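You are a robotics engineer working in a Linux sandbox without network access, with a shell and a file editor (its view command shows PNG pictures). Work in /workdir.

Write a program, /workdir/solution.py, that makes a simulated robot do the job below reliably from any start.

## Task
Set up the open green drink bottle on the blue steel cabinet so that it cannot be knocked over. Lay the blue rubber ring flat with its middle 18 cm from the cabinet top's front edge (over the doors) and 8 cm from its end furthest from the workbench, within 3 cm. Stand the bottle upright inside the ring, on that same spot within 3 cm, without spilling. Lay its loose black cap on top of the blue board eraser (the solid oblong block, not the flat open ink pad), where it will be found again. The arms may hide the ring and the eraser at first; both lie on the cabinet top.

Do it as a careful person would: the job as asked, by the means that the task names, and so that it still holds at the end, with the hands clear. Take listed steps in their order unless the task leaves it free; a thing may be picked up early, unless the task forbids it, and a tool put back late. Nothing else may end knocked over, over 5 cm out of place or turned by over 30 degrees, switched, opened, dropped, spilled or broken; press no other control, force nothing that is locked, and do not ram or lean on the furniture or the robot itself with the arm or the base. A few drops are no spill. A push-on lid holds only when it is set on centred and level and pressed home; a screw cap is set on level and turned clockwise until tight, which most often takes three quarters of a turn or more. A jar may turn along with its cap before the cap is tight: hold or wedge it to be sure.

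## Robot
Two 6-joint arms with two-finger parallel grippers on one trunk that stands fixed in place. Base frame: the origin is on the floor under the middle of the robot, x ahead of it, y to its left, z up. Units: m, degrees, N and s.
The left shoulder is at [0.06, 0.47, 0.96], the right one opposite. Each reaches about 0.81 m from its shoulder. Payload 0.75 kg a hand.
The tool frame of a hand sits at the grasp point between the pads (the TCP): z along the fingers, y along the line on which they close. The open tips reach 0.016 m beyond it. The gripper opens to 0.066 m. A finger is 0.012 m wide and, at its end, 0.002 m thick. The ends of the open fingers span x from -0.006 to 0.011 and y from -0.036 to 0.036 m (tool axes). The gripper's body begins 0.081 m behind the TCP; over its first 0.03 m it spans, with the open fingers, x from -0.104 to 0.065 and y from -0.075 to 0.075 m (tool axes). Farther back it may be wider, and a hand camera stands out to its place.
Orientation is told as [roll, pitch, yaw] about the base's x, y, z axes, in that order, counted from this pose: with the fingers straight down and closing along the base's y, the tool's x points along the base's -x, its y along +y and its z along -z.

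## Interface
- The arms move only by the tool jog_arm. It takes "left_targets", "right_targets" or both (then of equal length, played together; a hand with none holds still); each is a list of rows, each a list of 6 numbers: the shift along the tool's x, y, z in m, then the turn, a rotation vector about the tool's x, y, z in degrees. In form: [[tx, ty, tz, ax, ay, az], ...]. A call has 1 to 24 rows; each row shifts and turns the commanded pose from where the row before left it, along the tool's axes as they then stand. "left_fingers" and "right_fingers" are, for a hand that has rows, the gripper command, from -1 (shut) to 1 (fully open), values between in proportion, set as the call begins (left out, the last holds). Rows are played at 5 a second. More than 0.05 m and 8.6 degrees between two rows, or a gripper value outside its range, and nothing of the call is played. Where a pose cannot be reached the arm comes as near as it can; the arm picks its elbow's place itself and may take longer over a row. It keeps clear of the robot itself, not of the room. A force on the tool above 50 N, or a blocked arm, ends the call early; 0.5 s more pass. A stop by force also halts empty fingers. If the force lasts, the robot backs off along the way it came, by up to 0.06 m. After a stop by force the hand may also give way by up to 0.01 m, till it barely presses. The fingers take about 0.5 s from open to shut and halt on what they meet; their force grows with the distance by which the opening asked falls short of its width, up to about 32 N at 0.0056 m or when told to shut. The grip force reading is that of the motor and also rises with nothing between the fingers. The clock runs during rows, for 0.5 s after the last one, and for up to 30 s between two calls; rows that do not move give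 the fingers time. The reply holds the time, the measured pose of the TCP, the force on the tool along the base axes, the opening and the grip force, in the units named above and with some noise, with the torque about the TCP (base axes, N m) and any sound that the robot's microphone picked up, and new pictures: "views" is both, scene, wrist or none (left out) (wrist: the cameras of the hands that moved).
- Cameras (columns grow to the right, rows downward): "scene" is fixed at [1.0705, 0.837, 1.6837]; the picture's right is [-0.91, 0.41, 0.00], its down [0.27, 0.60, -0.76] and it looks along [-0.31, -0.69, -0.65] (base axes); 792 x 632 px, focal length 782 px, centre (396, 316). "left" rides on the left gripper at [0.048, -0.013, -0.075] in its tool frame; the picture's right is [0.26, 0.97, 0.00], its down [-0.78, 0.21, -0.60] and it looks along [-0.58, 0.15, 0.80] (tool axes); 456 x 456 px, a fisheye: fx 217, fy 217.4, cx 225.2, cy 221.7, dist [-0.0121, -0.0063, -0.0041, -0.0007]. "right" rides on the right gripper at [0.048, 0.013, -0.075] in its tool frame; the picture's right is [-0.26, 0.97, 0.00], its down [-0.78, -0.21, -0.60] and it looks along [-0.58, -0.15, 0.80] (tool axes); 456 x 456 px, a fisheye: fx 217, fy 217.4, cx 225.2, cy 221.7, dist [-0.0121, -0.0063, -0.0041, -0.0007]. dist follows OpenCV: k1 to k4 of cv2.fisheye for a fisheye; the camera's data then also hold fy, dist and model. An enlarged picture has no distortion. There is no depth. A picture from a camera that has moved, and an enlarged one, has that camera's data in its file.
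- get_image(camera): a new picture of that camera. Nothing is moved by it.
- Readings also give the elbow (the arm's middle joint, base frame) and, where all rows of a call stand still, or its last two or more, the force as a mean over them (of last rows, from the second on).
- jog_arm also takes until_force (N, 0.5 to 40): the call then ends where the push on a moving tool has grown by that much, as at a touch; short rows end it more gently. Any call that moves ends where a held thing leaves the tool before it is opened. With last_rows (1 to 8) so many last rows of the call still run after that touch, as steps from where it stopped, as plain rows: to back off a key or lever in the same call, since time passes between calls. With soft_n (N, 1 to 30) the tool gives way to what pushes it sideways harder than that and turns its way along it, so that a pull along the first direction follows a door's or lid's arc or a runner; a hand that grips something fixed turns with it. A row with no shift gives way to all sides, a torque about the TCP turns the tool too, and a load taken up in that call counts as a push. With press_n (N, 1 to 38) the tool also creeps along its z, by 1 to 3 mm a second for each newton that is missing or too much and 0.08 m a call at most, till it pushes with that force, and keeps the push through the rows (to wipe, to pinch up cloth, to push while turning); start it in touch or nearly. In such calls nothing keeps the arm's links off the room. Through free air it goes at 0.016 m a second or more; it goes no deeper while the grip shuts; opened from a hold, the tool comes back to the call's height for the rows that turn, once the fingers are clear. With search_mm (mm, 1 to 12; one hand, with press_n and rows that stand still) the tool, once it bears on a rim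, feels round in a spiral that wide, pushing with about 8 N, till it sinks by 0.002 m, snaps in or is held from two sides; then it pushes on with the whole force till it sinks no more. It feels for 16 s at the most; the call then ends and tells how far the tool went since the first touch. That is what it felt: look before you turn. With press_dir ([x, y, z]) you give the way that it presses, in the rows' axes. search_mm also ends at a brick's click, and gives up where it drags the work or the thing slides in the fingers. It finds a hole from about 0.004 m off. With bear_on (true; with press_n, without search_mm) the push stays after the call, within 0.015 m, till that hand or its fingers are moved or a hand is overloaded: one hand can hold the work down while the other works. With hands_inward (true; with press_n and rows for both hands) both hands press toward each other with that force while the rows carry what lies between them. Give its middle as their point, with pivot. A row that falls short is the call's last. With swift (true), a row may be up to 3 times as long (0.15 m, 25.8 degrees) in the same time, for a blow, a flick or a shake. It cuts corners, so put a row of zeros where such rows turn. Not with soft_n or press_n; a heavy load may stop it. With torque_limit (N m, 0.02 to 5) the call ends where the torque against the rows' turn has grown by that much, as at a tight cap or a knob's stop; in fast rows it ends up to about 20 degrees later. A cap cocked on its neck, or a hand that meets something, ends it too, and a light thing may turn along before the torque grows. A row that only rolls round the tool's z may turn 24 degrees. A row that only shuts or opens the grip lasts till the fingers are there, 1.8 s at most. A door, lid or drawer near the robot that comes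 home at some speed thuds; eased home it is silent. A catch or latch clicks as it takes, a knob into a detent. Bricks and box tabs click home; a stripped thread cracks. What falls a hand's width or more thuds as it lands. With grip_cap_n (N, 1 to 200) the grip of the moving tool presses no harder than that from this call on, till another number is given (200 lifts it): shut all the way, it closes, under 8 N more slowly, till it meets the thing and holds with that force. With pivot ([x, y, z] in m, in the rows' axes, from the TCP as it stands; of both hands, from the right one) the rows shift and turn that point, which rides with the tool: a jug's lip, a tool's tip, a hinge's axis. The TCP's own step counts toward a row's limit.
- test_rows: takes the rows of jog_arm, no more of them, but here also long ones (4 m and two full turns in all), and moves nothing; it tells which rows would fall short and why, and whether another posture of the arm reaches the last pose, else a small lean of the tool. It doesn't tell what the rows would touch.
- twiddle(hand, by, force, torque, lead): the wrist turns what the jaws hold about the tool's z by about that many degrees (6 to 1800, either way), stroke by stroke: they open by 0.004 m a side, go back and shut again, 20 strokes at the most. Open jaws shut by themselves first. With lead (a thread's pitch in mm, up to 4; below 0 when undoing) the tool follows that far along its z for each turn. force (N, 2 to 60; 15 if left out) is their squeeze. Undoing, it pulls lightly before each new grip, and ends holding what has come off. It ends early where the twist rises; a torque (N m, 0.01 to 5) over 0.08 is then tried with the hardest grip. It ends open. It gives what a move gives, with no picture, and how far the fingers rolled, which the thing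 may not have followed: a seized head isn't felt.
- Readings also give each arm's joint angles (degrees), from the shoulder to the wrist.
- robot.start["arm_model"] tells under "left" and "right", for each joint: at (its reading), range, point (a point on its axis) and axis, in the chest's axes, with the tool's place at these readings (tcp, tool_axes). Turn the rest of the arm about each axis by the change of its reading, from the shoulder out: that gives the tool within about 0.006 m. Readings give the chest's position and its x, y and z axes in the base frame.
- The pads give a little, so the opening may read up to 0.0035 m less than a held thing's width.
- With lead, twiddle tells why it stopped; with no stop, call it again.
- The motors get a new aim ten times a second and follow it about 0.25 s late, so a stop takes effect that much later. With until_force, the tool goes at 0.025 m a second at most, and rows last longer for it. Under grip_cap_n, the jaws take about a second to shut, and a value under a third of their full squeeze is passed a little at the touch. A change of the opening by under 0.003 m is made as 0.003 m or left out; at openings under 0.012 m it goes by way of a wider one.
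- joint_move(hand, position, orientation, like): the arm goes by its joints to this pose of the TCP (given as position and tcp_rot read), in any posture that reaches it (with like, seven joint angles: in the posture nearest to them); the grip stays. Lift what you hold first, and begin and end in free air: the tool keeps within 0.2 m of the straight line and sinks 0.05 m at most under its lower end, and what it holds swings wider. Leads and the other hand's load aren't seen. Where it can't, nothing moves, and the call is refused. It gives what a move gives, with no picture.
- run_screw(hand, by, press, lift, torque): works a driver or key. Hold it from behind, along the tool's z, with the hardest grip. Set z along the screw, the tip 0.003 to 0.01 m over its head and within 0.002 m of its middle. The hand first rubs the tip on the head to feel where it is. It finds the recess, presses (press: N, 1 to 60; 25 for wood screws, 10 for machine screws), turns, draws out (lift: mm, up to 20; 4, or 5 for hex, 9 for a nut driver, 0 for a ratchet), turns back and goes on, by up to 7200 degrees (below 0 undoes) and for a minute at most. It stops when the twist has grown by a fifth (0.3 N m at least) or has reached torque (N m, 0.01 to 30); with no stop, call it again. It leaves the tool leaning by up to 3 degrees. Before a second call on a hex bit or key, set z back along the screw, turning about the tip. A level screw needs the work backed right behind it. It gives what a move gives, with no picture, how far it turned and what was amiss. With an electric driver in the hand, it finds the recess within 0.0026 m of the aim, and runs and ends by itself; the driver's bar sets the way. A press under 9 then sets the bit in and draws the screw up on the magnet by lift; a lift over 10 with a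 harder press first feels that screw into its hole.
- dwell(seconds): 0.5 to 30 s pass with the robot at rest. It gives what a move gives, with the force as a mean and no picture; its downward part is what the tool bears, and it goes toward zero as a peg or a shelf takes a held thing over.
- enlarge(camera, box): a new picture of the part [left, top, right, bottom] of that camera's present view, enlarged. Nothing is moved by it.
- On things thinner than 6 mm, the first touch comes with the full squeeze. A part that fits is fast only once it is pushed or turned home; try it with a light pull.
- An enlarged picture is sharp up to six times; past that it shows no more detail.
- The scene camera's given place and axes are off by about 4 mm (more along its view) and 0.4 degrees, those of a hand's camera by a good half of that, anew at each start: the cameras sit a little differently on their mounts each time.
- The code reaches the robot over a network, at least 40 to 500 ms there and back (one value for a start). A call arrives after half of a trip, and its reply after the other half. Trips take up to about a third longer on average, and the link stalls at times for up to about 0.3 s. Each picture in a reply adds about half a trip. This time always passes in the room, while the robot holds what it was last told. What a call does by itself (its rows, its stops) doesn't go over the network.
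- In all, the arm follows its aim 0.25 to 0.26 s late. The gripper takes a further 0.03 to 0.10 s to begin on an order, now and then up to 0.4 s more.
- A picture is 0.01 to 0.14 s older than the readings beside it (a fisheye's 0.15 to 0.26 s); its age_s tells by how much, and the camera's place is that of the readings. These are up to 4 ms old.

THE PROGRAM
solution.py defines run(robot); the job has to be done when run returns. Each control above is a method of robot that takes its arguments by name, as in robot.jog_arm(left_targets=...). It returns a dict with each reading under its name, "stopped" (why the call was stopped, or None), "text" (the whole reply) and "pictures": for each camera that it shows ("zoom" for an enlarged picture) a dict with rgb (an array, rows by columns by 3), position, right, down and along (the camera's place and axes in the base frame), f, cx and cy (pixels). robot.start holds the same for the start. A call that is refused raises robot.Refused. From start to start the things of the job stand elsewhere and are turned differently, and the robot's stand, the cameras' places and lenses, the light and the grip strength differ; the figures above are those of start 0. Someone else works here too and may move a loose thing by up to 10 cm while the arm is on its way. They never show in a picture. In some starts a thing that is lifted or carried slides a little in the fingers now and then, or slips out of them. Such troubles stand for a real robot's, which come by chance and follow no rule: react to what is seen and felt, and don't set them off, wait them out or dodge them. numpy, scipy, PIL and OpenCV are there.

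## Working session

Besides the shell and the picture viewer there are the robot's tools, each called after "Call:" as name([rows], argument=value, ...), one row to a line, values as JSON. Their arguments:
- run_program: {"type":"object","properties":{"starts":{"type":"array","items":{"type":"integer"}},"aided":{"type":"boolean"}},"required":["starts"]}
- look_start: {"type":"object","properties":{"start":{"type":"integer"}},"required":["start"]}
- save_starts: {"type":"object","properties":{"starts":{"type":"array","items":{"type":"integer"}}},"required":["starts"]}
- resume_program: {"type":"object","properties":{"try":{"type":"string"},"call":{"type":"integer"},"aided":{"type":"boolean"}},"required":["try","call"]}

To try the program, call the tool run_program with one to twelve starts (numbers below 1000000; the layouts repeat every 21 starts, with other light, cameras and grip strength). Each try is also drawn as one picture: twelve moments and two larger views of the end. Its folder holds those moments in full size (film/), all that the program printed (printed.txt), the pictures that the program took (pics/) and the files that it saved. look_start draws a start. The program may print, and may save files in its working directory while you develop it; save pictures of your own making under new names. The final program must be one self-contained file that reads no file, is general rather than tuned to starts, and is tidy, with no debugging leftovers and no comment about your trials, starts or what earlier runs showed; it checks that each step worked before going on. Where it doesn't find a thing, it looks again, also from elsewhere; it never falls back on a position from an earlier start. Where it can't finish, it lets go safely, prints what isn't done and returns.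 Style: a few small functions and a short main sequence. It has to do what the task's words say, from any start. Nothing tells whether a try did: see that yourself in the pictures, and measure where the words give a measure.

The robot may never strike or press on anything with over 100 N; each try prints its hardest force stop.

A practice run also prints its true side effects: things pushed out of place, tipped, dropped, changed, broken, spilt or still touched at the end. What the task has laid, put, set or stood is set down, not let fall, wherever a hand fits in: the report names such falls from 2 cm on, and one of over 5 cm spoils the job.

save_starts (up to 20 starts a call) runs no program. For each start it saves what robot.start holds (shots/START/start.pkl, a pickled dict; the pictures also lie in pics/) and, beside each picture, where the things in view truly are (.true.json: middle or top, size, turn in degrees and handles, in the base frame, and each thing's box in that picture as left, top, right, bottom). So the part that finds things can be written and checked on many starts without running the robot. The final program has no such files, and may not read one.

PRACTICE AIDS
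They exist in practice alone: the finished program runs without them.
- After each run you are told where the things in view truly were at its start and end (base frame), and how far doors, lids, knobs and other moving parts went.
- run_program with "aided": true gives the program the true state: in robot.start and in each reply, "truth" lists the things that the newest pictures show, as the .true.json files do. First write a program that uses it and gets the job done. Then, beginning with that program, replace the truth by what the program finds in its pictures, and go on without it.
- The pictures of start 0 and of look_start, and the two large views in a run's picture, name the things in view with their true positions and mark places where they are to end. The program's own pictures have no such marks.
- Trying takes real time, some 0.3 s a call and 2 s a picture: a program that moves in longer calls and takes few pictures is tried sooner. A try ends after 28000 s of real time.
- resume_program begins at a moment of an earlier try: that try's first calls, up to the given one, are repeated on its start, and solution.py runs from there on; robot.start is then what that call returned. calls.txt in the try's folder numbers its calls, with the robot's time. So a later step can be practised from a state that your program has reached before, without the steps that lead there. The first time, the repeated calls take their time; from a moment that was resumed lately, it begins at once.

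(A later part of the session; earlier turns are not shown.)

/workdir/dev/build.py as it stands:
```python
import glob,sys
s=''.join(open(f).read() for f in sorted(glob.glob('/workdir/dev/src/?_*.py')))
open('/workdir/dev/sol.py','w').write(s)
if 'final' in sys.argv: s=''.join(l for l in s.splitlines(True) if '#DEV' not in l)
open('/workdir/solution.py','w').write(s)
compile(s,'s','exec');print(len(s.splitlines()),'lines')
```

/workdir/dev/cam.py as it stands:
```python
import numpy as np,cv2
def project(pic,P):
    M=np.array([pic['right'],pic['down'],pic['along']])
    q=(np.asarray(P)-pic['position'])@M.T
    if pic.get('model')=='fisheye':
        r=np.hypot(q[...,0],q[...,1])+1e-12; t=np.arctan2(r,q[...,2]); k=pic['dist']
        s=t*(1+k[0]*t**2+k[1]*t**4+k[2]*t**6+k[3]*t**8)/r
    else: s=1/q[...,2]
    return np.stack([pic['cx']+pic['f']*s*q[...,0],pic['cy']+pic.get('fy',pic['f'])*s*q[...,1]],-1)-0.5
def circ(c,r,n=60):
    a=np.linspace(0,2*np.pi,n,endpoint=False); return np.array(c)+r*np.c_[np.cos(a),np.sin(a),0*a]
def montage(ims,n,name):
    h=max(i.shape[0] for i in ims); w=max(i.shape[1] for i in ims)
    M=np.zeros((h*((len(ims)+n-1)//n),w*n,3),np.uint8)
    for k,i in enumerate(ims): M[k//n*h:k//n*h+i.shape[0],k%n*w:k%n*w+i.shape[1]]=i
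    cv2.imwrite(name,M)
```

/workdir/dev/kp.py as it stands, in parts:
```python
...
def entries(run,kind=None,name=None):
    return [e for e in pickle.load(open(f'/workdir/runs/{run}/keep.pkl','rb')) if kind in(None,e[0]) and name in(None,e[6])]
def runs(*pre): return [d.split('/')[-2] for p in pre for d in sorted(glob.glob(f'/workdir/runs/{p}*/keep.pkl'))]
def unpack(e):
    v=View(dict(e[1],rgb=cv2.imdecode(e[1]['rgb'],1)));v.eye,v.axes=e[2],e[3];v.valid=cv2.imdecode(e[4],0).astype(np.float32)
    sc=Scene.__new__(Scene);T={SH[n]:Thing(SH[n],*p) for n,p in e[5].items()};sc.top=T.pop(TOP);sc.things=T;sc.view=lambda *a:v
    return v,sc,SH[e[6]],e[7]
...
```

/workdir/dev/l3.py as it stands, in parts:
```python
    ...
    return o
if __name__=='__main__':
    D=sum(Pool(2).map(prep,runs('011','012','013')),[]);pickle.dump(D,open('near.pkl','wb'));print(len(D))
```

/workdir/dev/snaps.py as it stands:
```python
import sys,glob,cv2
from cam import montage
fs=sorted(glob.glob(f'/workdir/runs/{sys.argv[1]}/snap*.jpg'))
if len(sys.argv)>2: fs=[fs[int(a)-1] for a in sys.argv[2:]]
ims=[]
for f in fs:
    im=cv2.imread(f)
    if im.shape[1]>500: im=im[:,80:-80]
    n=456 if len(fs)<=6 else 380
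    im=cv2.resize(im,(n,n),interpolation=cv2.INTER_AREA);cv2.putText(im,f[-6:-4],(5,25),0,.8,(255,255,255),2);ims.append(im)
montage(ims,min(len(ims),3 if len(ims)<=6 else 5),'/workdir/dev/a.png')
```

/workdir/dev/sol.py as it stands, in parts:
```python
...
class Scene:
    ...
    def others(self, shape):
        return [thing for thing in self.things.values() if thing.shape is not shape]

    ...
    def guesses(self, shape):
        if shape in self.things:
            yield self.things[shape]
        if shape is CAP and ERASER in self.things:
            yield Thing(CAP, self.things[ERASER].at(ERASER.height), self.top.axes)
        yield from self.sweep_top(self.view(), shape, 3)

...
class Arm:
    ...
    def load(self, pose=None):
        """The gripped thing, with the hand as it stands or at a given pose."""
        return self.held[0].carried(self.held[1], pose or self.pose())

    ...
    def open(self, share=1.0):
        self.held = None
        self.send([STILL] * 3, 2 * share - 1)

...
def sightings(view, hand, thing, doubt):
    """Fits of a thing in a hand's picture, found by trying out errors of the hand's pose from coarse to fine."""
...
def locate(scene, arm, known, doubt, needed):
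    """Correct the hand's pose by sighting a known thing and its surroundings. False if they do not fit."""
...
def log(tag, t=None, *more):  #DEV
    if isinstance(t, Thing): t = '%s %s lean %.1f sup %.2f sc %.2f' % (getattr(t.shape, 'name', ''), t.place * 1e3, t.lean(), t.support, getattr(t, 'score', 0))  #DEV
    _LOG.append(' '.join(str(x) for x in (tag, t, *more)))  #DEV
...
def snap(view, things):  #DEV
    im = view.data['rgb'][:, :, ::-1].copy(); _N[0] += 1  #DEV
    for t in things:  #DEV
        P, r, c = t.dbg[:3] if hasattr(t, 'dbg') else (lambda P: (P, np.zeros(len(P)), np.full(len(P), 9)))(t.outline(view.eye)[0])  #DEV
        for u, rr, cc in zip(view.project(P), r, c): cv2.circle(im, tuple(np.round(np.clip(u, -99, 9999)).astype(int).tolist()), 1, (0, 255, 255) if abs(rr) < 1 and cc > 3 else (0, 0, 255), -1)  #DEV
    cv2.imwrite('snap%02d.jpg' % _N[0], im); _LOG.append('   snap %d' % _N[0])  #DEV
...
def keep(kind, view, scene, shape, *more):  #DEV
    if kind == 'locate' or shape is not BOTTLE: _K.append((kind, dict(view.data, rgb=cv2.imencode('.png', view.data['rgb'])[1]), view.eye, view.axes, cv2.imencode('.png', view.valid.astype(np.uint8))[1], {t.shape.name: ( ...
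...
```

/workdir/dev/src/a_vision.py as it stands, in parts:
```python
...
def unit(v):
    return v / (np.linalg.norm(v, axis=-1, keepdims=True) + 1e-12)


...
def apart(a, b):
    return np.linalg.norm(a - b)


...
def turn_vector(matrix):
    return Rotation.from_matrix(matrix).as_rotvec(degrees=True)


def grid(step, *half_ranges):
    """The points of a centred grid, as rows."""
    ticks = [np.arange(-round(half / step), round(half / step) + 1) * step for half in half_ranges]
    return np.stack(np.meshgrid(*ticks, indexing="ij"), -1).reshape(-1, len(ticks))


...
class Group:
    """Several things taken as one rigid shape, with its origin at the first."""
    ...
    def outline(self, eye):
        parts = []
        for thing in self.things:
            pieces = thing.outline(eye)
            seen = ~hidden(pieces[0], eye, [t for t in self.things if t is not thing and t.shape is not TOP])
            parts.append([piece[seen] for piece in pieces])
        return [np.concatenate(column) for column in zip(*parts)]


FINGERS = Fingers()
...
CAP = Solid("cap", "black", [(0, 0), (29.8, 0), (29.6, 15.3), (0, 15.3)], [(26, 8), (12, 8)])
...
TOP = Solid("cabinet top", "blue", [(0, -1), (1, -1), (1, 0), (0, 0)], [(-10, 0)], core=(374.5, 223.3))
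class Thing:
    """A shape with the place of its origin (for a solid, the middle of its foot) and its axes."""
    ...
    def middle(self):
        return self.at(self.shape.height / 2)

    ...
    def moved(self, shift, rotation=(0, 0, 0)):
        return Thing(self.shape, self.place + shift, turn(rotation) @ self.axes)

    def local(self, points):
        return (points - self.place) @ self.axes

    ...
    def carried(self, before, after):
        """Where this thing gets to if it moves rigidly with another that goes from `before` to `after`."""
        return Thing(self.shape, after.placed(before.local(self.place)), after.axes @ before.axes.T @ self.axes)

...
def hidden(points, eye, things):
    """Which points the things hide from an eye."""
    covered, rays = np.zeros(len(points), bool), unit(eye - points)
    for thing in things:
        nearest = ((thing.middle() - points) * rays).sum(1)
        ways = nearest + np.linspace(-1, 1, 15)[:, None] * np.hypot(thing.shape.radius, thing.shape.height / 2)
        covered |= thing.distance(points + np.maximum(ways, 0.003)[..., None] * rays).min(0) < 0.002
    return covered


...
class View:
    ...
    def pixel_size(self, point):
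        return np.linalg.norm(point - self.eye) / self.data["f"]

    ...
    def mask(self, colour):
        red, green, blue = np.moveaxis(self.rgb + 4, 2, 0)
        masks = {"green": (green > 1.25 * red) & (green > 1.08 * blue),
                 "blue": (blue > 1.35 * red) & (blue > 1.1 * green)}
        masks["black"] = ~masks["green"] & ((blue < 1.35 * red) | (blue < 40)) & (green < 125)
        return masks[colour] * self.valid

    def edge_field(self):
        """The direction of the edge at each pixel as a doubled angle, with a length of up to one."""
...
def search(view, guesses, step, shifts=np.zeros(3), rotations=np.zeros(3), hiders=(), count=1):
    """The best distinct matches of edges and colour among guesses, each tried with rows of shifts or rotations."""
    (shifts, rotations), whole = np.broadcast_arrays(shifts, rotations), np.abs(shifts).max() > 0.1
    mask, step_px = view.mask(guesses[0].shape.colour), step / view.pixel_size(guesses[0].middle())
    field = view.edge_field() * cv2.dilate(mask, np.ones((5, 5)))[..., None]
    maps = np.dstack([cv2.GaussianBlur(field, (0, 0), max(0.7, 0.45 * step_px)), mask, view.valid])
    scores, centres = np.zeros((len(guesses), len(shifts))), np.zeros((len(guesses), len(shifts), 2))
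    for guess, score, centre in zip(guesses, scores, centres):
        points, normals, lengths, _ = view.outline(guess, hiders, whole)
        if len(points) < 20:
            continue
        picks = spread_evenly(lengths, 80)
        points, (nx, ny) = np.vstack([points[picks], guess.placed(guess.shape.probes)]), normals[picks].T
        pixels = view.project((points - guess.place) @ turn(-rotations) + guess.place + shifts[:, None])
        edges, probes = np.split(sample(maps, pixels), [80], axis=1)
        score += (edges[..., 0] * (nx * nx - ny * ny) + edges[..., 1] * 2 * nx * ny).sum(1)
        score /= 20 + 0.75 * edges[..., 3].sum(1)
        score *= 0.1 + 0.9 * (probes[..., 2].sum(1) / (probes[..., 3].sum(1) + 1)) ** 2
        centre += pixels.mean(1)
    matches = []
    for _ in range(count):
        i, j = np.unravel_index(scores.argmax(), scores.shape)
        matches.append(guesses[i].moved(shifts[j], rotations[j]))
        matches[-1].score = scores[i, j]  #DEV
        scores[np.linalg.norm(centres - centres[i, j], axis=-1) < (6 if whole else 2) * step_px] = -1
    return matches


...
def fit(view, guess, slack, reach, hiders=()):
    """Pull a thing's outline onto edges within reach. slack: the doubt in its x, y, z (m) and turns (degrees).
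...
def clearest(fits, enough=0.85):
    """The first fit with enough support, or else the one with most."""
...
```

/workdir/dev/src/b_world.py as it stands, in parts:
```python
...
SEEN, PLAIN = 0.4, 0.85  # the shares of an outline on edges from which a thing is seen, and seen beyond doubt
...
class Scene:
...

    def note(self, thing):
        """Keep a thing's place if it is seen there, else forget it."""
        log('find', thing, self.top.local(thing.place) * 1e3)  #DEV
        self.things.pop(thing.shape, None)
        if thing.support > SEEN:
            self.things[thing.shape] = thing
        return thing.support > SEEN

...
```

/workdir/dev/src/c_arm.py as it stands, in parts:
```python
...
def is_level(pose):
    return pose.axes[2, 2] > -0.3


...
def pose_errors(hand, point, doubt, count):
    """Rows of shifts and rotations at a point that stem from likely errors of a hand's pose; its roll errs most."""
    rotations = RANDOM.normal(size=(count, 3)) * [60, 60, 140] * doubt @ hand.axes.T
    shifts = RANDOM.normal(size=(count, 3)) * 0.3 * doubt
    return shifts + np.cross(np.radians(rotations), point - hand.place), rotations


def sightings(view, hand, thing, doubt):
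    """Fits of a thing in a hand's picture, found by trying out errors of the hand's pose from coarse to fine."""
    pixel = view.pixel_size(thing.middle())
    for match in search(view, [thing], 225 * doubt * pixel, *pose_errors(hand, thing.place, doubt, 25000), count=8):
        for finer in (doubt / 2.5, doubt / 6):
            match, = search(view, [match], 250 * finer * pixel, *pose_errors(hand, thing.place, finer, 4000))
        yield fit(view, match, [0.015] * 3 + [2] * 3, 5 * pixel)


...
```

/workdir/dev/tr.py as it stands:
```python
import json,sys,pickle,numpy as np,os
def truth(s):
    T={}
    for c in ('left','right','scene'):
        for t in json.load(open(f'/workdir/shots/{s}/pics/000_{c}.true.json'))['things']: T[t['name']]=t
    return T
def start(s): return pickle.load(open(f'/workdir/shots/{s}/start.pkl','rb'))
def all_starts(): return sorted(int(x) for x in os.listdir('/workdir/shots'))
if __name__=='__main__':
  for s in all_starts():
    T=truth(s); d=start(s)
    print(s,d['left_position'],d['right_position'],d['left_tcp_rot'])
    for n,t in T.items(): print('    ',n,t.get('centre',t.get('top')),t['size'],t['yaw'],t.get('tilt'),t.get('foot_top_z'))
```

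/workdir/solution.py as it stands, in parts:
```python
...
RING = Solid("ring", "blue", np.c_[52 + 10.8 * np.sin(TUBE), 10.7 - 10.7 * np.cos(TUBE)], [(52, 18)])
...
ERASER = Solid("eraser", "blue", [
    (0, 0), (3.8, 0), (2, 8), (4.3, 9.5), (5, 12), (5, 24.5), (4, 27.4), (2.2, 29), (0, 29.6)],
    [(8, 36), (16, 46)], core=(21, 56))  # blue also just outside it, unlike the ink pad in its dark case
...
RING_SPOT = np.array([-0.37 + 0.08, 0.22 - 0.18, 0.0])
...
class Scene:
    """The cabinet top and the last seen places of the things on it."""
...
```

View /workdir/dev/a.png

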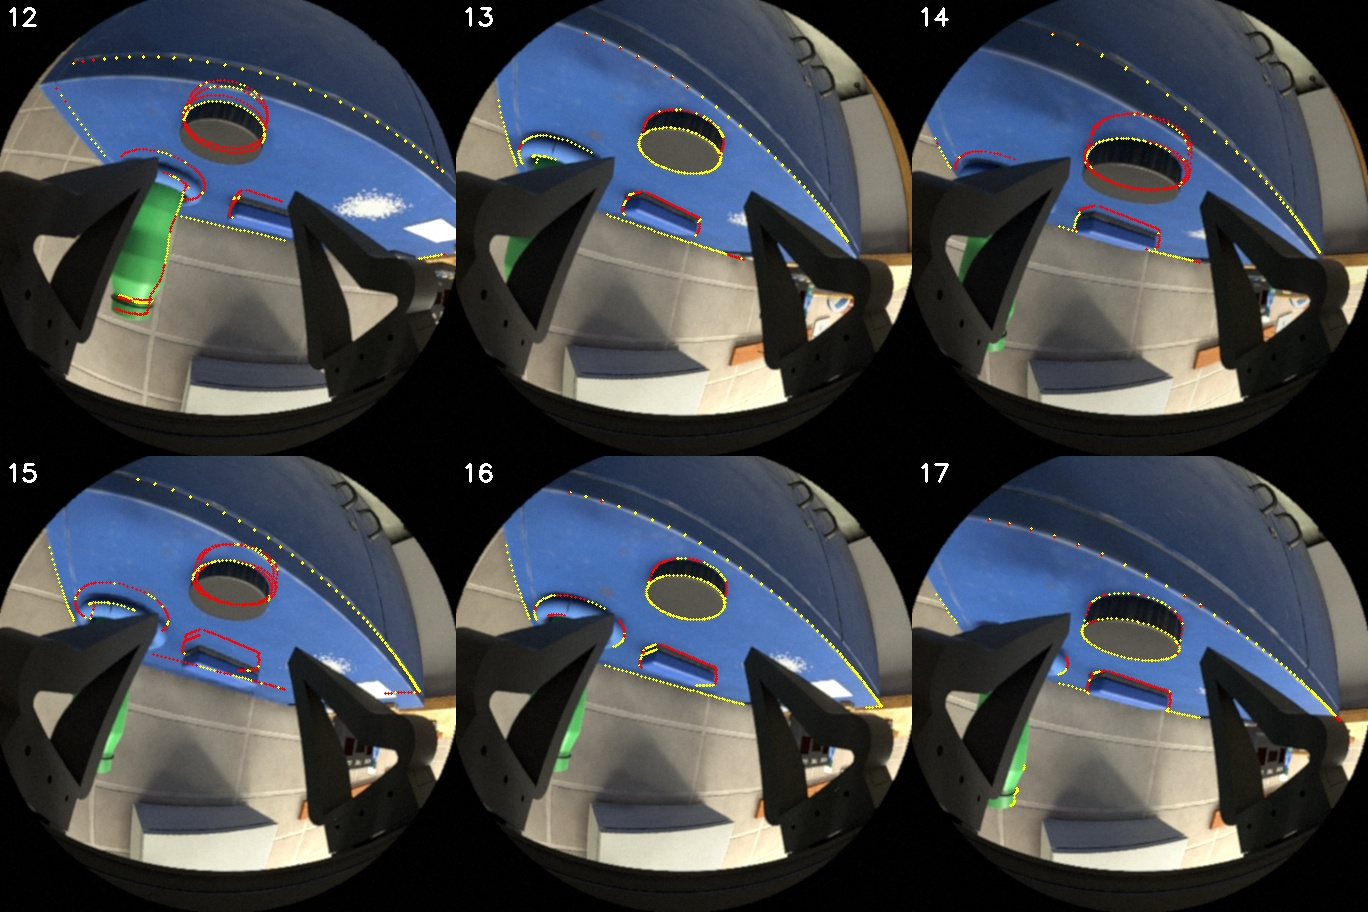

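```bash
cd /workdir/dev && cat > c1.py <<'EOF'
from kp import *
def job(a):
    run,i=a
    e=entries(run,'locate')[i];v,sc,shape,(doubt,lev,hp,ha)=unpack(e)
    hand=Thing(FINGERS,hp,ha);known=sc.things[shape] if shape is not TOP else sc.top;others=sc.others(shape)
    around=[] if lev else [t for t in(*others,sc.top) if t is not known]
    group=Thing(Group([known,*around]),known.place);o=[]
    for f in sightings(v,hand,group,doubt):
        s=fit(v,known.carried(group,f),[.004]*3+[.1]*3,.002,others)
        o.append('%.0f/%.0f/%.0f%s'%(f.score*100,f.support*100,s.support*100,np.round((s.middle()-known.middle())*1e3).astype(int)))
    return '%s %d %s '%(run[-2:],i,shape.name)+' '.join(o).replace('  ',' ').replace('[ ','[')
if __name__=='__main__':
    J=[(r,i) for r in runs(*sys.argv[2:]) for i,e in enumerate(entries(r,'locate')) if e[6]==sys.argv[1]]
    for l in Pool(2).map(job,J):print(l)
EOF
time python3 c1.py cap 016_start22 016_start25 016_start30
```

```text
22 5 cap 20/57/31[-15  9  2] 23/50/28[-28 19 19] 19/23/26[16 -25 -13] 21/67/16[-22  1  1] 19/60/16[-8 4 -9] 18/24/69[-4 -4 2] 23/56/11[-25 16 13] 19/57/12[-25 17 14]
22 6 cap 32/55/43[-22  8 19] 27/57/23[-14 12 13] 32/72/89[-3 1 10] 28/55/22[-19 11 17] 21/21/20[30 -11 -9] 16/59/18[15  9 -23] 25/40/91[-4 1 10] 23/64/14[2 16 0]
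22 7 cap 41/64/85[0 0 0] 38/63/87[0 0 0] 42/64/89[0 0 0] 29/46/24[-13 15  5] 35/56/80[3 0 -1] 28/65/26[-10  2 -7] 28/65/27[-9 2 -8] 34/57/81[3 0 -1]
22 8 cap 24/24/63[0 0 -2] 25/62/31[-23 11 13] 20/73/31[-11  5 -5] 19/24/11[32 -10 -15] 23/59/16[-15 13  7] 16/18/33[11 -4 -9] 20/23/11[26 -2 -8] 21/55/16[-30  2 11]
22 9 cap 27/59/35[-22 10 11] 25/81/89[-1 0 -1] 31/63/26[-24 11 13] 28/64/26[-23 11 13] 21/69/18[6  3 -21] 21/60/13[-11 18  5] 20/61/19[-28  2  9] 16/21/11[22 -2 -5]
22 10 cap 33/55/75[3 -1 -1] 29/68/79[-1 0 0] 24/60/19[-4  6 -10] 33/54/75[3 -1 -1] 25/55/30[-11  5 -7] 19/55/78[3 -1 -1] 27/56/30[-11  5 -7] 30/67/80[-1 0 0]
25 5 cap 29/91/83[4 8 -6] 17/56/24[-8 24 -6] 17/47/31[-9 21 -6] 17/33/15[9 -20 -16] 26/90/86[4 8 -6] 14/56/15[-12 14 -10] 19/32/12[20 -9 -6] 10/36/35[-8 20 -10]
25 6 cap 30/67/69[0 -1 1] 30/67/67[0 -1 1] 30/67/68[0 -1 1] 27/67/67[0 -1 1] 20/34/39[2 -2 8] 23/38/42[3 -3 7] 30/67/66[0 -1 1] 28/66/66[0 -1 1]
30 5 cap 30/83/87[2 12 0] 22/49/29[-14 28  4] 23/86/87[2 11 0] 25/45/21[-28 28 16] 17/48/37[-6 17 -7] 30/79/90[2 11 0] 15/42/34[-1 17 -11] 13/43/29[-6 21 -8]
30 6 cap 26/66/68[0 -1 0] 22/64/69[3 -3 -1] 25/66/68[0 -1 0] 16/65/70[3 -3 -1] 15/31/34[-4 2 9] 20/66/68[0 -1 0] 19/66/67[0 -1 0] 20/66/67[0 -1 0]
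real	0m33.984s
user	0m53.478s
sys	0m2.963s
```

```bash
cd /workdir/dev && ls /workdir/runs/*/keep.pkl | sed 's/.*runs.//; s/_.*//' | uniq -c; cat > c2.py <<'EOF'
from kp import *
import os
def setup(run,i):
    e=entries(run,'locate')[i];v,sc,shape,(doubt,lev,hp,ha)=unpack(e)
    hand=Thing(FINGERS,hp,ha);known=sc.things[shape] if shape is not TOP else sc.top;others=sc.others(shape)
    around=[] if lev else [t for t in(*others,sc.top) if t is not known]
    return v,sc,hand,known,others,around,doubt
def job(a):
    v,sc,hand,known,others,around,doubt=setup(*a)
    group=Thing(Group([known,*around]),known.place);o=[]
    def cands():
        for k in range(3):
            yield from sightings(v,hand,group,doubt)
            for s in list(sightings(v,hand,known,doubt))[:2]:
                g=Thing(group.shape,s.place);g.shape.colour='blue';pr=g.shape.probes;g.shape.probes=pr*1.6 if known.shape is CAP else pr
                ms=search(v,[g],3*v.pixel_size(s.place),rotations=grid(1,6,6,14)@hand.axes.T,count=3);g.shape.colour=known.shape.colour;g.shape.probes=pr
                for m in ms: yield fit(v,m,[.005]*3+[2]*3,4*v.pixel_size(s.place))
    for f in cands():
        s=fit(v,known.carried(group,f),[.004]*3+[.1]*3,.002,others)
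        o.append((f.support+s.support,f.support,s.support,s.place,s.axes))
        if o[-1][0]>1.6:break
    b=max(o,key=lambda x:x[0]);return a,known.shape.name,doubt,b,np.round((b[3]-known.place)*1e3)
if __name__=='__main__':
    R=pickle.load(open('ref.pkl','rb')) if os.path.exists('ref.pkl') else {}
    J=[(r,i) for r in runs(*sys.argv[1:]) for i,e in enumerate(entries(r,'locate')) if len(e[7])==4 and e[6]!='bottle' and (r,i) not in R]
    for a,n,d,b,m in Pool(2).imap(job,J):
        R[a]=(n,d,b)
        if min(b[1:3])<.62:print(a,n,d,'%.2f %.2f'%b[1:3],m)
    pickle.dump(R,open('ref.pkl','wb'));print(len(R))
EOF
time python3 c2.py 01
```

```text
      4 011
     10 012
      7 013
      8 014
      3 015
     12 016
('016_start27', 0) ring 0.04 0.71 0.39 [10. 11.  0.]
98
real	7m54.073s
user	14m39.845s
sys	0m53.191s
```

```bash
cd /workdir/dev && cat > c3.py <<'EOF'
from c2 import *
import importlib
R=pickle.load(open('ref.pkl','rb'))
class A:
    side='x'
    def view(s):return s.v
    def pose(s):return s.h
    def correct(s,p):s.out=p
    shift=np.zeros(3);twist=np.eye(3)
def job(a):
    key,seed=a;n,doubt,b=R[key];v,sc,hand,known,others,around,doubt=setup(*key)
    true=hand.carried(Thing(None,b[3],b[4]),known);rg=np.random.default_rng([seed,key[1],int(key[0].split('start')[1])])
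    k=1 if doubt>.03 else .22
    bel=true.moved(np.clip(rg.normal(size=3),-2,2)*.012*k,true.axes@(np.clip(rg.normal(size=3),-2.2,2.2)*[2.2,2.2,5]*k))
    cam=Thing(None,v.eye,v.axes).carried(hand,bel);v.eye,v.axes=cam.place,cam.axes
    arm=A();arm.v,arm.h=v,bel;sol.RANDOM=np.random.default_rng(seed);t=time.process_time()
    ok=sol.locate(sc,arm,known,doubt,.6 if n=='eraser' else .55 if doubt>.03 else .47);t=time.process_time()-t
    if not ok:return key,n,doubt,None,None,t
    return key,n,doubt,1e3*apart(arm.out.local(known.middle()),true.local(known.middle())),np.linalg.norm(turn_vector(arm.out.axes.T@true.axes)),t
if __name__=='__main__':
    J=[(k,s) for k,r in R.items() if min(r[2][1:3])>.6 and r[0] in sys.argv[1].split(',') for s in range(int(sys.argv[2])*(1 if r[1]>.03 else 1))]
    O=Pool(2).map(job,J,1)
    for g in sorted({o[1:3] for o in O}):
        G=[o for o in O if o[1:3]==g];ok=[o for o in G if o[3] is not None];E=np.array([o[3:5] for o in ok])
        print(g,'n',len(G),'rej',len(G)-len(ok),'bad',sum((E[:,0]>4)|(E[:,1]>3)),'p50',np.median(E,0),'p90',np.percentile(E,90,0),'max',E.max(0),'t %.1f'%np.mean([o[5] for o in G]))
        print('    ',' '.join('%s/%d%s'%(o[0][0].replace('_start','.')[1:],o[0][1],'' if o[3] is None else '(%.0f,%.0f)'%o[3:5]) for o in G if o[3] is None or o[3]>4 or o[4]>3))
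EOF
time python3 c3.py cap,ring,eraser 2
```

```text
('cap', 0.012) n 26 rej 0 bad 0 p50 [0.1 0.1] p90 [0.3 0.2] max [2.6 0.3] t 2.3
     
('cap', 0.04) n 30 rej 3 bad 0 p50 [0.1 0. ] p90 [0.2 0.1] max [0.4 0.2] t 2.0
     16.22/5 16.22/6 16.22/9
('eraser', 0.015) n 24 rej 0 bad 0 p50 [0. 0.] p90 [0.1 0.1] max [0.4 0.4] t 1.5
     
('ring', 0.012) n 56 rej 0 bad 0 p50 [0. 0.] p90 [0.1 0.2] max [1.1 1.3] t 1.3
     
('ring', 0.04) n 58 rej 0 bad 0 p50 [0. 0.] p90 [0.2 0.3] max [1.5 0.9] t 1.8
     
real	2m51.123s
user	5m10.749s
sys	0m24.393s
```

```bash
cd /workdir/dev && cp -r src src_v2 && python3 - <<'EOF'
import re
p='src/a_vision.py';s=open(p).read()
s=s.replace('''    field = view.edge_field() * cv2.dilate(mask, np.ones((5, 5)))[..., None]
''','''    bounded = np.maximum(mask, view.mask("blue")) if isinstance(guesses[0].shape, Group) else mask
    field = view.edge_field() * cv2.dilate(bounded, np.ones((5, 5)))[..., None]
''')
open(p,'w').write(s)
EOF
python3 build.py; python3 c1.py cap 016_start22
```

```text
1116 lines
22 5 cap 76/91/92[-9 0 5] 66/65/53[-4 -5 1] 74/91/90[-9 0 5] 60/47/57[-3 -4 0] 60/65/18[-1 -9 -7] 54/90/91[-9 -1 5] 37/64/30[0 -2 0] 42/70/16[-12 -12 -1]
22 6 cap 86/77/88[-4 1 10] 64/65/87[-2 1 9] 74/72/89[-3 1 10] 66/59/87[-3 1 10] 80/73/89[-3 1 10] 85/74/89[-4 1 10] 39/64/87[-3 1 9] 46/64/80[-5 1 11]
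22 7 cap 87/64/89[0 0 0] 85/63/85[0 0 0] 82/64/87[0 0 0] 82/64/89[0 0 0] 85/63/87[0 0 0] 75/64/85[0 0 0] 86/64/88[0 0 0] 81/64/88[0 0 0]
22 8 cap 84/82/89[-1 1 -1] 78/80/89[-1 0 -1] 82/80/88[-1 1 -1] 78/81/88[-1 1 -1] 70/81/87[-1 1 -1] 52/68/20[18 -10 -28] 57/81/87[-1 1 -1] 68/82/88[-1 1 -1]
22 9 cap 86/81/90[-1 0 -1] 81/80/91[-1 0 -1] 73/81/90[-1 0 -1] 76/80/89[-1 0 -1] 53/63/88[0 0 -2] 59/63/87[0 0 -2] 35/57/15[21  6 -16] 47/80/88[-1 0 -1]
22 10 cap 83/66/80[-1 0 0] 79/64/79[-1 0 0] 82/65/83[-1 0 0] 71/52/87[0 -1 0] 79/69/79[-1 0 0] 81/64/81[-1 0 0] 76/70/80[-1 0 0] 64/60/78[-1 0 0]
```

```bash
cd /workdir/dev && cat > m1.py <<'EOF'
from c2 import *
ims=[]
for key in (('016_start22',5),('016_start22',8),('016_start25',5)):
    v=setup(*key)[0]
    im=np.dstack([v.mask('blue'),v.mask('green'),v.mask('black')])*255
    ims+= [im.astype(np.uint8)]
for key in (('016_start22',5),('016_start22',8),('016_start25',5)):
    v=setup(*key)[0]
    ims+=[np.repeat((np.linalg.norm(v.edge_field(),axis=2)*255).astype(np.uint8)[...,None],3,2)]
montage(ims,3,'a.png')
EOF
python3 m1.py
```

```text
(no output)
```

View /workdir/dev/a.png

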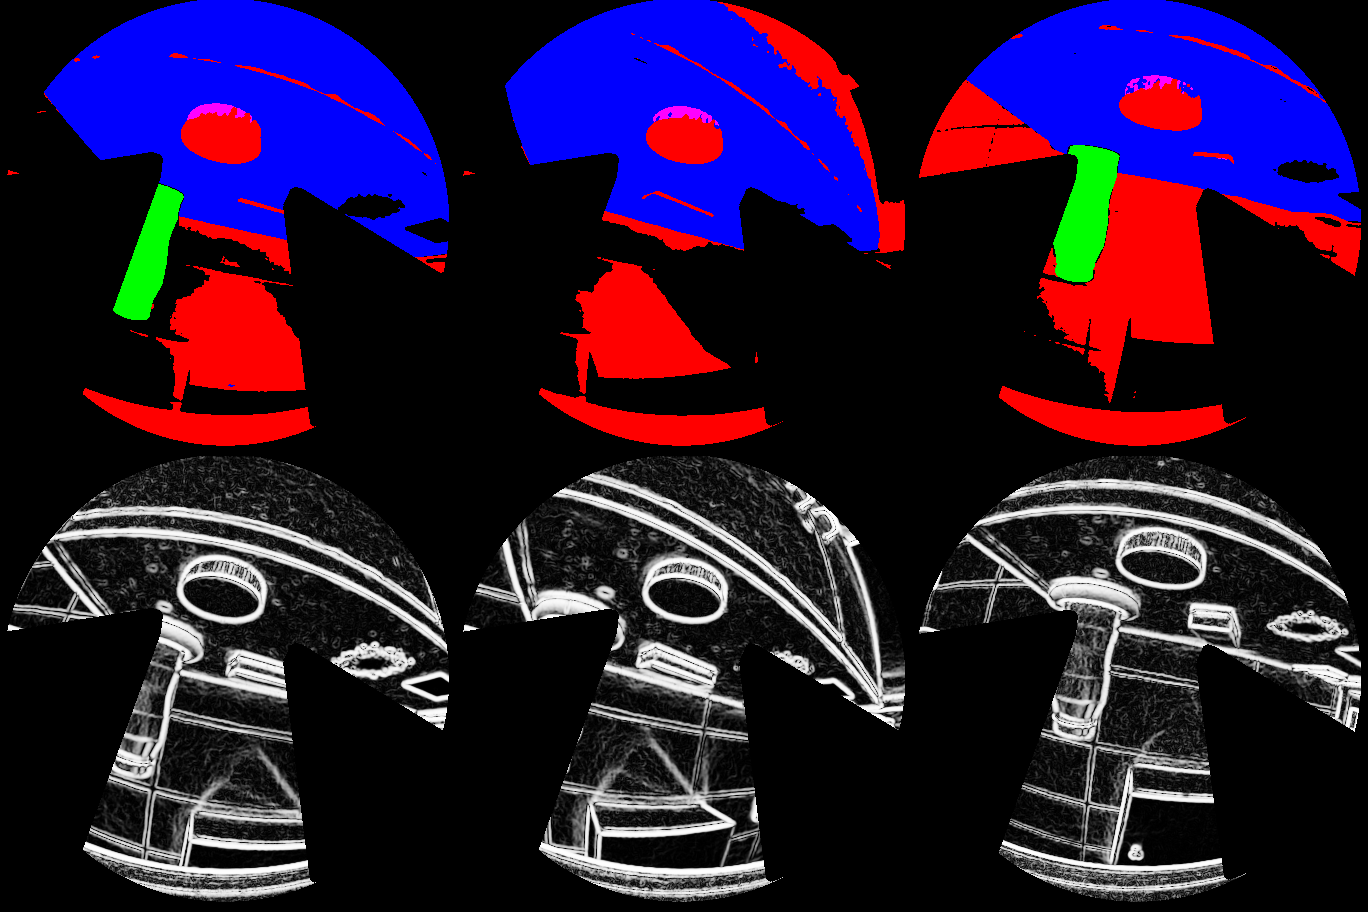

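```bash
cd /workdir/dev && python3 - <<'EOF'
p='src/c_arm.py';s=open(p).read()
i=s.index('def sightings(')
s=s[:i]+'''def sightings(view, hand, known, around, doubt):
    """Fits of a thing among others in a hand's picture, from trying out errors of the hand's pose, coarse to fine."""
    group, pixel = Thing(Group([known, *around]), known.place), view.pixel_size(known.middle())
    for match in search(view, [group], 225 * doubt * pixel, *pose_errors(hand, known.place, doubt, 25000), count=8):
        for finer in (doubt / 2.5, doubt / 6):
            match, = search(view, [match], 250 * finer * pixel, *pose_errors(hand, known.place, finer, 4000))
        found = fit(view, match, [0.015] * 3 + [2] * 3, 5 * pixel)
        seen = fit(view, known.carried(group, found), [0.004] * 3 + [0.1] * 3, 0.002, around)
        seen.both = found.support, seen.support; seen.found = found  #DEV
        seen.support = min(seen.support, found.support)
        yield seen


def locate(scene, arm, known, doubt, needed):
    """Correct the hand's pose by sighting a known thing and its surroundings. False if they do not fit."""
    view, hand = arm.view(), arm.pose()
    keep('locate', view, scene, known.shape, doubt, is_level(hand), hand.place, hand.axes)  #DEV
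    around = [] if is_level(hand) else [thing for thing in (*scene.things.values(), scene.top) if thing is not known]
    seen = clearest(sightings(view, hand, known, around, doubt), needed + 0.2)
    log('locate', arm.side, known.shape.name[:6], 'moved', (seen.middle() - known.middle()) * 1e3, turn_vector(seen.axes @ known.axes.T), 'sup %.2f %.2f' % seen.both); snap(view, [seen.found, seen])  #DEV
    if seen.support > needed:
        # A round thing by itself does not show a turn about its axis.
        spin = 0 if around else turn_vector(seen.axes @ known.axes.T)[2]
        arm.correct(hand.carried(seen.moved(0, seen.axes[:, 2] * -spin), known))
        log('   shift', arm.shift * 1e3, 'twist', turn_vector(arm.twist))  #DEV
    return seen.support > needed
'''
open(p,'w').write(s)
p='src/a_vision.py';s=open(p).read()
s=s.replace('''            seen = ~hidden(pieces[0], eye, [t for t in self.things if t is not thing and t.shape is not TOP])''','''            seen = ~hidden(pieces[0], eye, [other for other in self.things if other is not thing])''')
s=s.replace('''    """Which points the things hide from an eye."""
    covered, rays = np.zeros(len(points), bool), unit(eye - points)
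    for thing in things:
''','''    """Which points the things on the cabinet top hide from an eye."""
    covered, rays = np.zeros(len(points), bool), unit(eye - points)
    for thing in (thing for thing in things if thing.shape is not TOP):
''')
open(p,'w').write(s)
p='src/b_world.py';s=open(p).read()
s=s.replace('''    def note(self, thing):''','''    def note(self, thing, needed=SEEN):''').replace('''        if thing.support > SEEN:
            self.things[thing.shape] = thing
        return thing.support > SEEN''','''        if thing.support > needed:
            self.things[thing.shape] = thing
        return thing.support > needed''')
open(p,'w').write(s)
EOF
python3 build.py; time python3 c3.py cap,ring,eraser 3
```

```text
1117 lines
('cap', 0.012) n 39 rej 0 bad 0 p50 [0.1 0.1] p90 [2.7 0.3] max [2.9 1. ] t 2.6
     
('cap', 0.04) n 45 rej 0 bad 0 p50 [0.1 0. ] p90 [0.3 0.1] max [0.6 0.3] t 1.5
     
('eraser', 0.015) n 36 rej 0 bad 0 p50 [0. 0.] p90 [0.2 0.2] max [0.3 0.4] t 1.8
     
('ring', 0.012) n 84 rej 0 bad 0 p50 [0. 0.] p90 [0.1 0.2] max [0.6 0.7] t 1.6
     
('ring', 0.04) n 87 rej 0 bad 0 p50 [0. 0.] p90 [0.2 0.4] max [1.6 0.9] t 2.1
     
real	4m41.906s
user	8m32.780s
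sys	0m38.960s
```

```bash
cd /workdir/dev && cat > test_hide.txt <<'EOF'
_measure = Scene.measure
def _m(self, guess, slack, doubt=0.03):
    t = _measure(self, guess, slack, doubt); p = self.top.local(t.place)
    if t.shape is ERASER or (t.shape is RING and apart(p, RING_SPOT) > .04) or (t.shape is CAP and p[2] < .015): t.support = 0.1
    return t
Scene.measure = _m
EOF
python3 build.py; cat test_hide.txt >> /workdir/solution.py
```

```text
1117 lines
```

Call:
run_program(starts=[15,58,34,40], aided=true)

```text
start 15: the program ran to its end; ended at 366 s after 227 calls; force stops 0; side effects: none; picture: runs/017_start15/film.png
truly, at the start (base frame, m): ball ring middle [0.632, -0.086, 0.903], turned -50.0 degrees; steel cabinet top top [0.748, 0.205, 0.893], turned -130.0 degrees; drink bottle middle [0.394, 0.053, 0.987], turned -44.0 degrees; lid middle [0.474, 0.159, 0.901], turned 140.0 degrees; board eraser middle [0.639, 0.109, 0.908], turned -13.0 degrees
truly, at the end (base frame, m): ball ring middle [0.535, 0.008, 0.903], turned -24.0 degrees; steel cabinet top top [0.748, 0.205, 0.893], turned -130.0 degrees; drink bottle middle [0.534, 0.007, 0.987], turned -56.0 degrees; lid middle [0.642, 0.102, 0.931], turned 130.0 degrees; board eraser middle [0.641, 0.108, 0.908], turned -13.0 degrees
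Done.

start 58: the program ran to its end; ended at 434 s after 223 calls; force stops 0; side effects: none; picture: runs/017_start58/film.png
truly, at the start (base frame, m): ball ring middle [0.593, -0.026, 0.903], turned 46.0 degrees; steel cabinet top top [0.739, 0.25, 0.893], turned -131.0 degrees; drink bottle middle [0.394, 0.142, 0.986], turned -55.0 degrees; lid middle [0.463, 0.212, 0.9], turned 139.0 degrees; board eraser middle [0.686, 0.148, 0.907], turned 144.0 degrees
truly, at the end (base frame, m): ball ring middle [0.519, 0.058, 0.903], turned 55.0 degrees; steel cabinet top top [0.739, 0.25, 0.893], turned -131.0 degrees; drink bottle middle [0.52, 0.059, 0.986], turned -67.0 degrees; lid middle [0.688, 0.145, 0.93], turned 130.0 degrees; board eraser middle [0.689, 0.147, 0.907], turned 144.0 degrees
Done.

start 34: the program ran to its end; ended at 868 s after 497 calls; force stops 0; side effects: none; picture: runs/017_start34/film.png
truly, at the start (base frame, m): ball ring middle [0.708, -0.141, 0.911], turned 33.0 degrees; steel cabinet top top [0.831, 0.048, 0.9], turned -141.0 degrees; drink bottle middle [0.451, -0.012, 0.994], turned -52.0 degrees; lid middle [0.553, 0.058, 0.908], turned 129.0 degrees; board eraser middle [0.714, 0.098, 0.915], turned 53.0 degrees
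truly, at the end (base frame, m): ball ring middle [0.582, -0.104, 0.911], turned 53.0 degrees; steel cabinet top top [0.831, 0.048, 0.9], turned -141.0 degrees; drink bottle middle [0.583, -0.104, 0.994], turned -66.0 degrees; lid middle [0.553, 0.058, 0.908], turned 129.0 degrees; board eraser middle [0.714, 0.098, 0.915], turned 53.0 degrees
Trouble: the eraser is not to be seen
Trouble: the eraser is not to be seen
Trouble: the eraser is not to be seen
Trouble: the eraser is not to be seen
Trouble: the eraser is not to be seen
Trouble: the eraser is not to be seen
Trouble: the eraser is not to be seen
Trouble: the eraser is not to be seen
Trouble: the eraser is not to be seen
Trouble: the eraser is not to be seen
Not done: laying the cap on the eraser

start 40: the program ran to its end; ended at 472 s after 292 calls; force stops 0; side effects: none; picture: runs/017_start40/film.png
truly, at the start (base frame, m): ball ring middle [0.676, -0.084, 0.917], turned -44.0 degrees; steel cabinet top top [0.791, 0.208, 0.906], turned -130.0 degrees; drink bottle middle [0.442, 0.054, 1.0], turned -18.0 degrees; lid middle [0.517, 0.162, 0.914], turned 140.0 degrees; board eraser middle [0.721, 0.155, 0.921], turned -35.0 degrees
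truly, at the end (base frame, m): ball ring middle [0.576, 0.014, 0.917], turned -19.0 degrees; steel cabinet top top [0.791, 0.208, 0.906], turned -130.0 degrees; drink bottle middle [0.576, 0.016, 1.0], turned -29.0 degrees; lid middle [0.726, 0.155, 0.944], turned 163.0 degrees; board eraser middle [0.723, 0.155, 0.921], turned -35.0 degrees
Trouble: the right arm was stopped: stopped in row 3 (right hand): the held thing left the tool; the commanded pose is now the measured one
Done.
```

```bash
cd /workdir/dev && python3 rep.py 017; for s in 15 58 34 40; do echo $s; grep -v '^  \. ' /workdir/runs/017_start$s/log.txt | grep -A4 'locate.*cabin' | grep -E 'locate|find|snap' | sed -E 's/ +/ /g; s/moved.*sup/sup/; s/\[[^]]*\] lean [0-9.]+//; s/sc [0-9.]+//' | tr '\n' ' ' | sed 's/locate/\n/g' | cut -c1-130 | head -12; echo; done
```

```text
15 | B80 C87 E76 G65 R72 b86 c10 e10 h85 r10 | plan r0.01 l0.01 | worst 0.02 | sh 29 tw 4.3 | lean 0.7 | err r4 b3 c6 e2 | slid -0 | tr 0
34 | B72 C68 G60 R72 b91 c10 e10 h87 r10 | plan r0.03 | worst 0.05 | sh 44 tw 11.5 | lean 0.9 | err r2 b3 c169 e0 | slid -0 | tr 10
40 | B77 C75 E73 G59 R73 b81 c10 e10 h67 r10 | plan r0.04 r0.07 l0.28 | worst 0.19 | sh 17 tw 7.1 | lean 0.8 | err r3 b5 c3 e2 | slid -1 | tr 1
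58 | B71 C85 E82 G61 R78 b82 c10 e10 h80 r10 | plan r0.00 l0.01 | worst 0.02 | sh 13 tw 3.7 | lean 0.7 | err r1 b2 c2 e3 | slid -1 | tr 0
15

 right cabine sup 0.95 1.00  snap 1 find eraser  sup 0.60  [-143.8 23.5 -0. ]  snap 2 
 left cabine sup 0.97 0.99  snap 3 find eraser  sup 0.88  [-146.3 21.7 0. ]  snap 4 
 right cabine sup 0.88 1.00  snap 5 find ring  sup 0.88  [-299.5 -95.5 -0. ]  snap 6 
 right cabine sup 0.85 0.99  snap 7 find cap  sup 0.92  [-210.9 183.4 0. ]  snap 8 
 right cabine sup 0.91 0.98  snap 15 find eraser  sup 0.63  [-143.5 20.5 -0. ]  snap 16 
 left cabine sup 0.93 1.00  snap 17 find eraser  sup 0.85  [-146.6 21.7 0. ]  snap 18 
 right cabine sup 0.86 0.99  snap 19 find cap  sup 0.90  [-210.9 183.3 -0. ]  snap 20 
 right cabine sup 0.94 0.99  snap 26 find eraser  sup 0.50  [-355.3 44.5 0. ]  snap 27 
 left cabine sup 0.97 1.00  snap 28 find eraser  sup 0.86  [-146.8 21.1 0. ]  snap 29 
 right cabine sup 0.90 0.98  snap 30 find cap  sup 0.91  [-210.5 183.8 0. ]  snap 31 
 right cabine sup 0.92 0.98  snap 39 find eraser  sup 0.55  [-355.6 45.2 0. ]  snap 40 

58

 right cabine sup 0.88 0.99  snap 1 find eraser  sup 0.51  [-355.6 -58.6 0. ]  snap 2 
 left cabine sup 0.90 1.00  snap 3 find eraser  sup 0.83  [-113.5 -31.5 -0. ]  snap 4 
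 right cabine sup 0.87 1.00  snap 5 find ring  sup 0.74  [-303.4 -73.6 0. ]  snap 6 
 right cabine sup 0.81 1.00  snap 7 find cap  sup 0.84  [-212.4 182.3 0. ]  snap 8 
 right cabine sup 0.86 1.00  snap 15 find eraser  sup 0.73  [-109.2 -27.6 -0. ]  snap 16 
 right cabine sup 0.89 1.00  snap 17 find cap  sup 0.84  [-211.3 182.7 -0. ]  snap 18 
 right cabine sup 0.87 1.00  snap 24 find eraser  sup 0.68  [-109.5 -31.9 -0. ]  snap 25 
 right cabine sup 0.84 1.00  snap 26 find cap  sup 0.83  [-210.7 183.5 0. ]  snap 27 
 right cabine sup 0.86 1.00  snap 35 find eraser  sup 0.66  [-108.4 -30.5 0. ]  snap 36 

34

 right cabine sup 0.91 0.99  snap 1 find eraser  sup 0.42  [-355.6 11.5 -0. ]  snap 2 
 left cabine sup 0.94 0.98  snap 3 find eraser  sup 0.53  [-111. 202.4 -0. ]  snap 4 
 right cabine sup 0.91 0.97  snap 5 find ring  sup 0.91  [-214.5 -71. 0. ]  snap 6 
 right cabine sup 0.60 0.68  snap 7 
 left cabine sup 0.93 1.00  snap 8 find cap  sup 0.92  [-211.4 181.8 -0. ]  snap 9 
 right cabine sup 0.95 1.00  snap 16 find eraser  sup 0.51  [-355.4 58.8 0. ]  snap 17 
 left cabine sup 0.93 0.98  snap 18 find eraser  sup 0.55  [-71.1 202.3 -0. ]  snap 19 
 right cabine sup 0.94 1.00  snap 20 find cap  sup 0.85  [-211.1 183.4 -0. ]  snap 21 
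 right cabine sup 0.91 0.97  snap 27 find eraser  sup 0.57  [-355.2 40.8 -0. ]  snap 28 
 left cabine sup 0.94 1.00  snap 29 find eraser  sup 0.52  [-70.3 202.3 -0. ]  snap 30 
 right cabine sup 0.93 1.00  snap 31 find cap  sup 0.88  [-210.7 183.3 -0. ]  snap 32 

40

 right cabine sup 0.88 0.96  snap 1 find eraser  sup 0.87  [-85.1 19.2 -0. ]  snap 2 
 right cabine sup 0.90 0.98  snap 3 find ring  sup 0.80  [-299.1 -100.2 0. ]  snap 4 
 right cabine sup 0.90 0.99  snap 5 find cap  sup 0.92  [-211.2 181.1 0.1]  snap 6 
 right cabine sup 0.90 0.95  snap 13 find eraser  sup 0.79  [-83.4 19.2 -0. ]  snap 14 
 right cabine sup 0.92 1.00  snap 15 find ring  sup 0.75  [-294.9 -103.6 0. ]  snap 16 
 right cabine sup 0.59 0.75  snap 17 
 left cabine sup 0.93 0.99  snap 18 find cap  sup 0.94  [-209.8 181.4 0. ]  snap 19 
 right cabine sup 0.92 0.99  snap 26 find eraser  sup 0.54  [-355.1 46. 0. ]  snap 27 
 left cabine sup 0.96 0.99  snap 28 find eraser  sup 0.92  [-84.8 17.2 0. ]  snap 29 
 right cabine sup 0.90 0.98  snap 30 find cap  sup 0.95  [-210.8 181.5 0. ]  snap 31 
 right cabine sup 0.90 0.95  snap 37 find eraser  sup 0.57  [-355.4 18.1 -0. ]  snap 38 
```

```bash
cd /workdir/dev && python3 snaps.py 017_start34 2 4 7 17 19 30
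```

```text
(no output)
```

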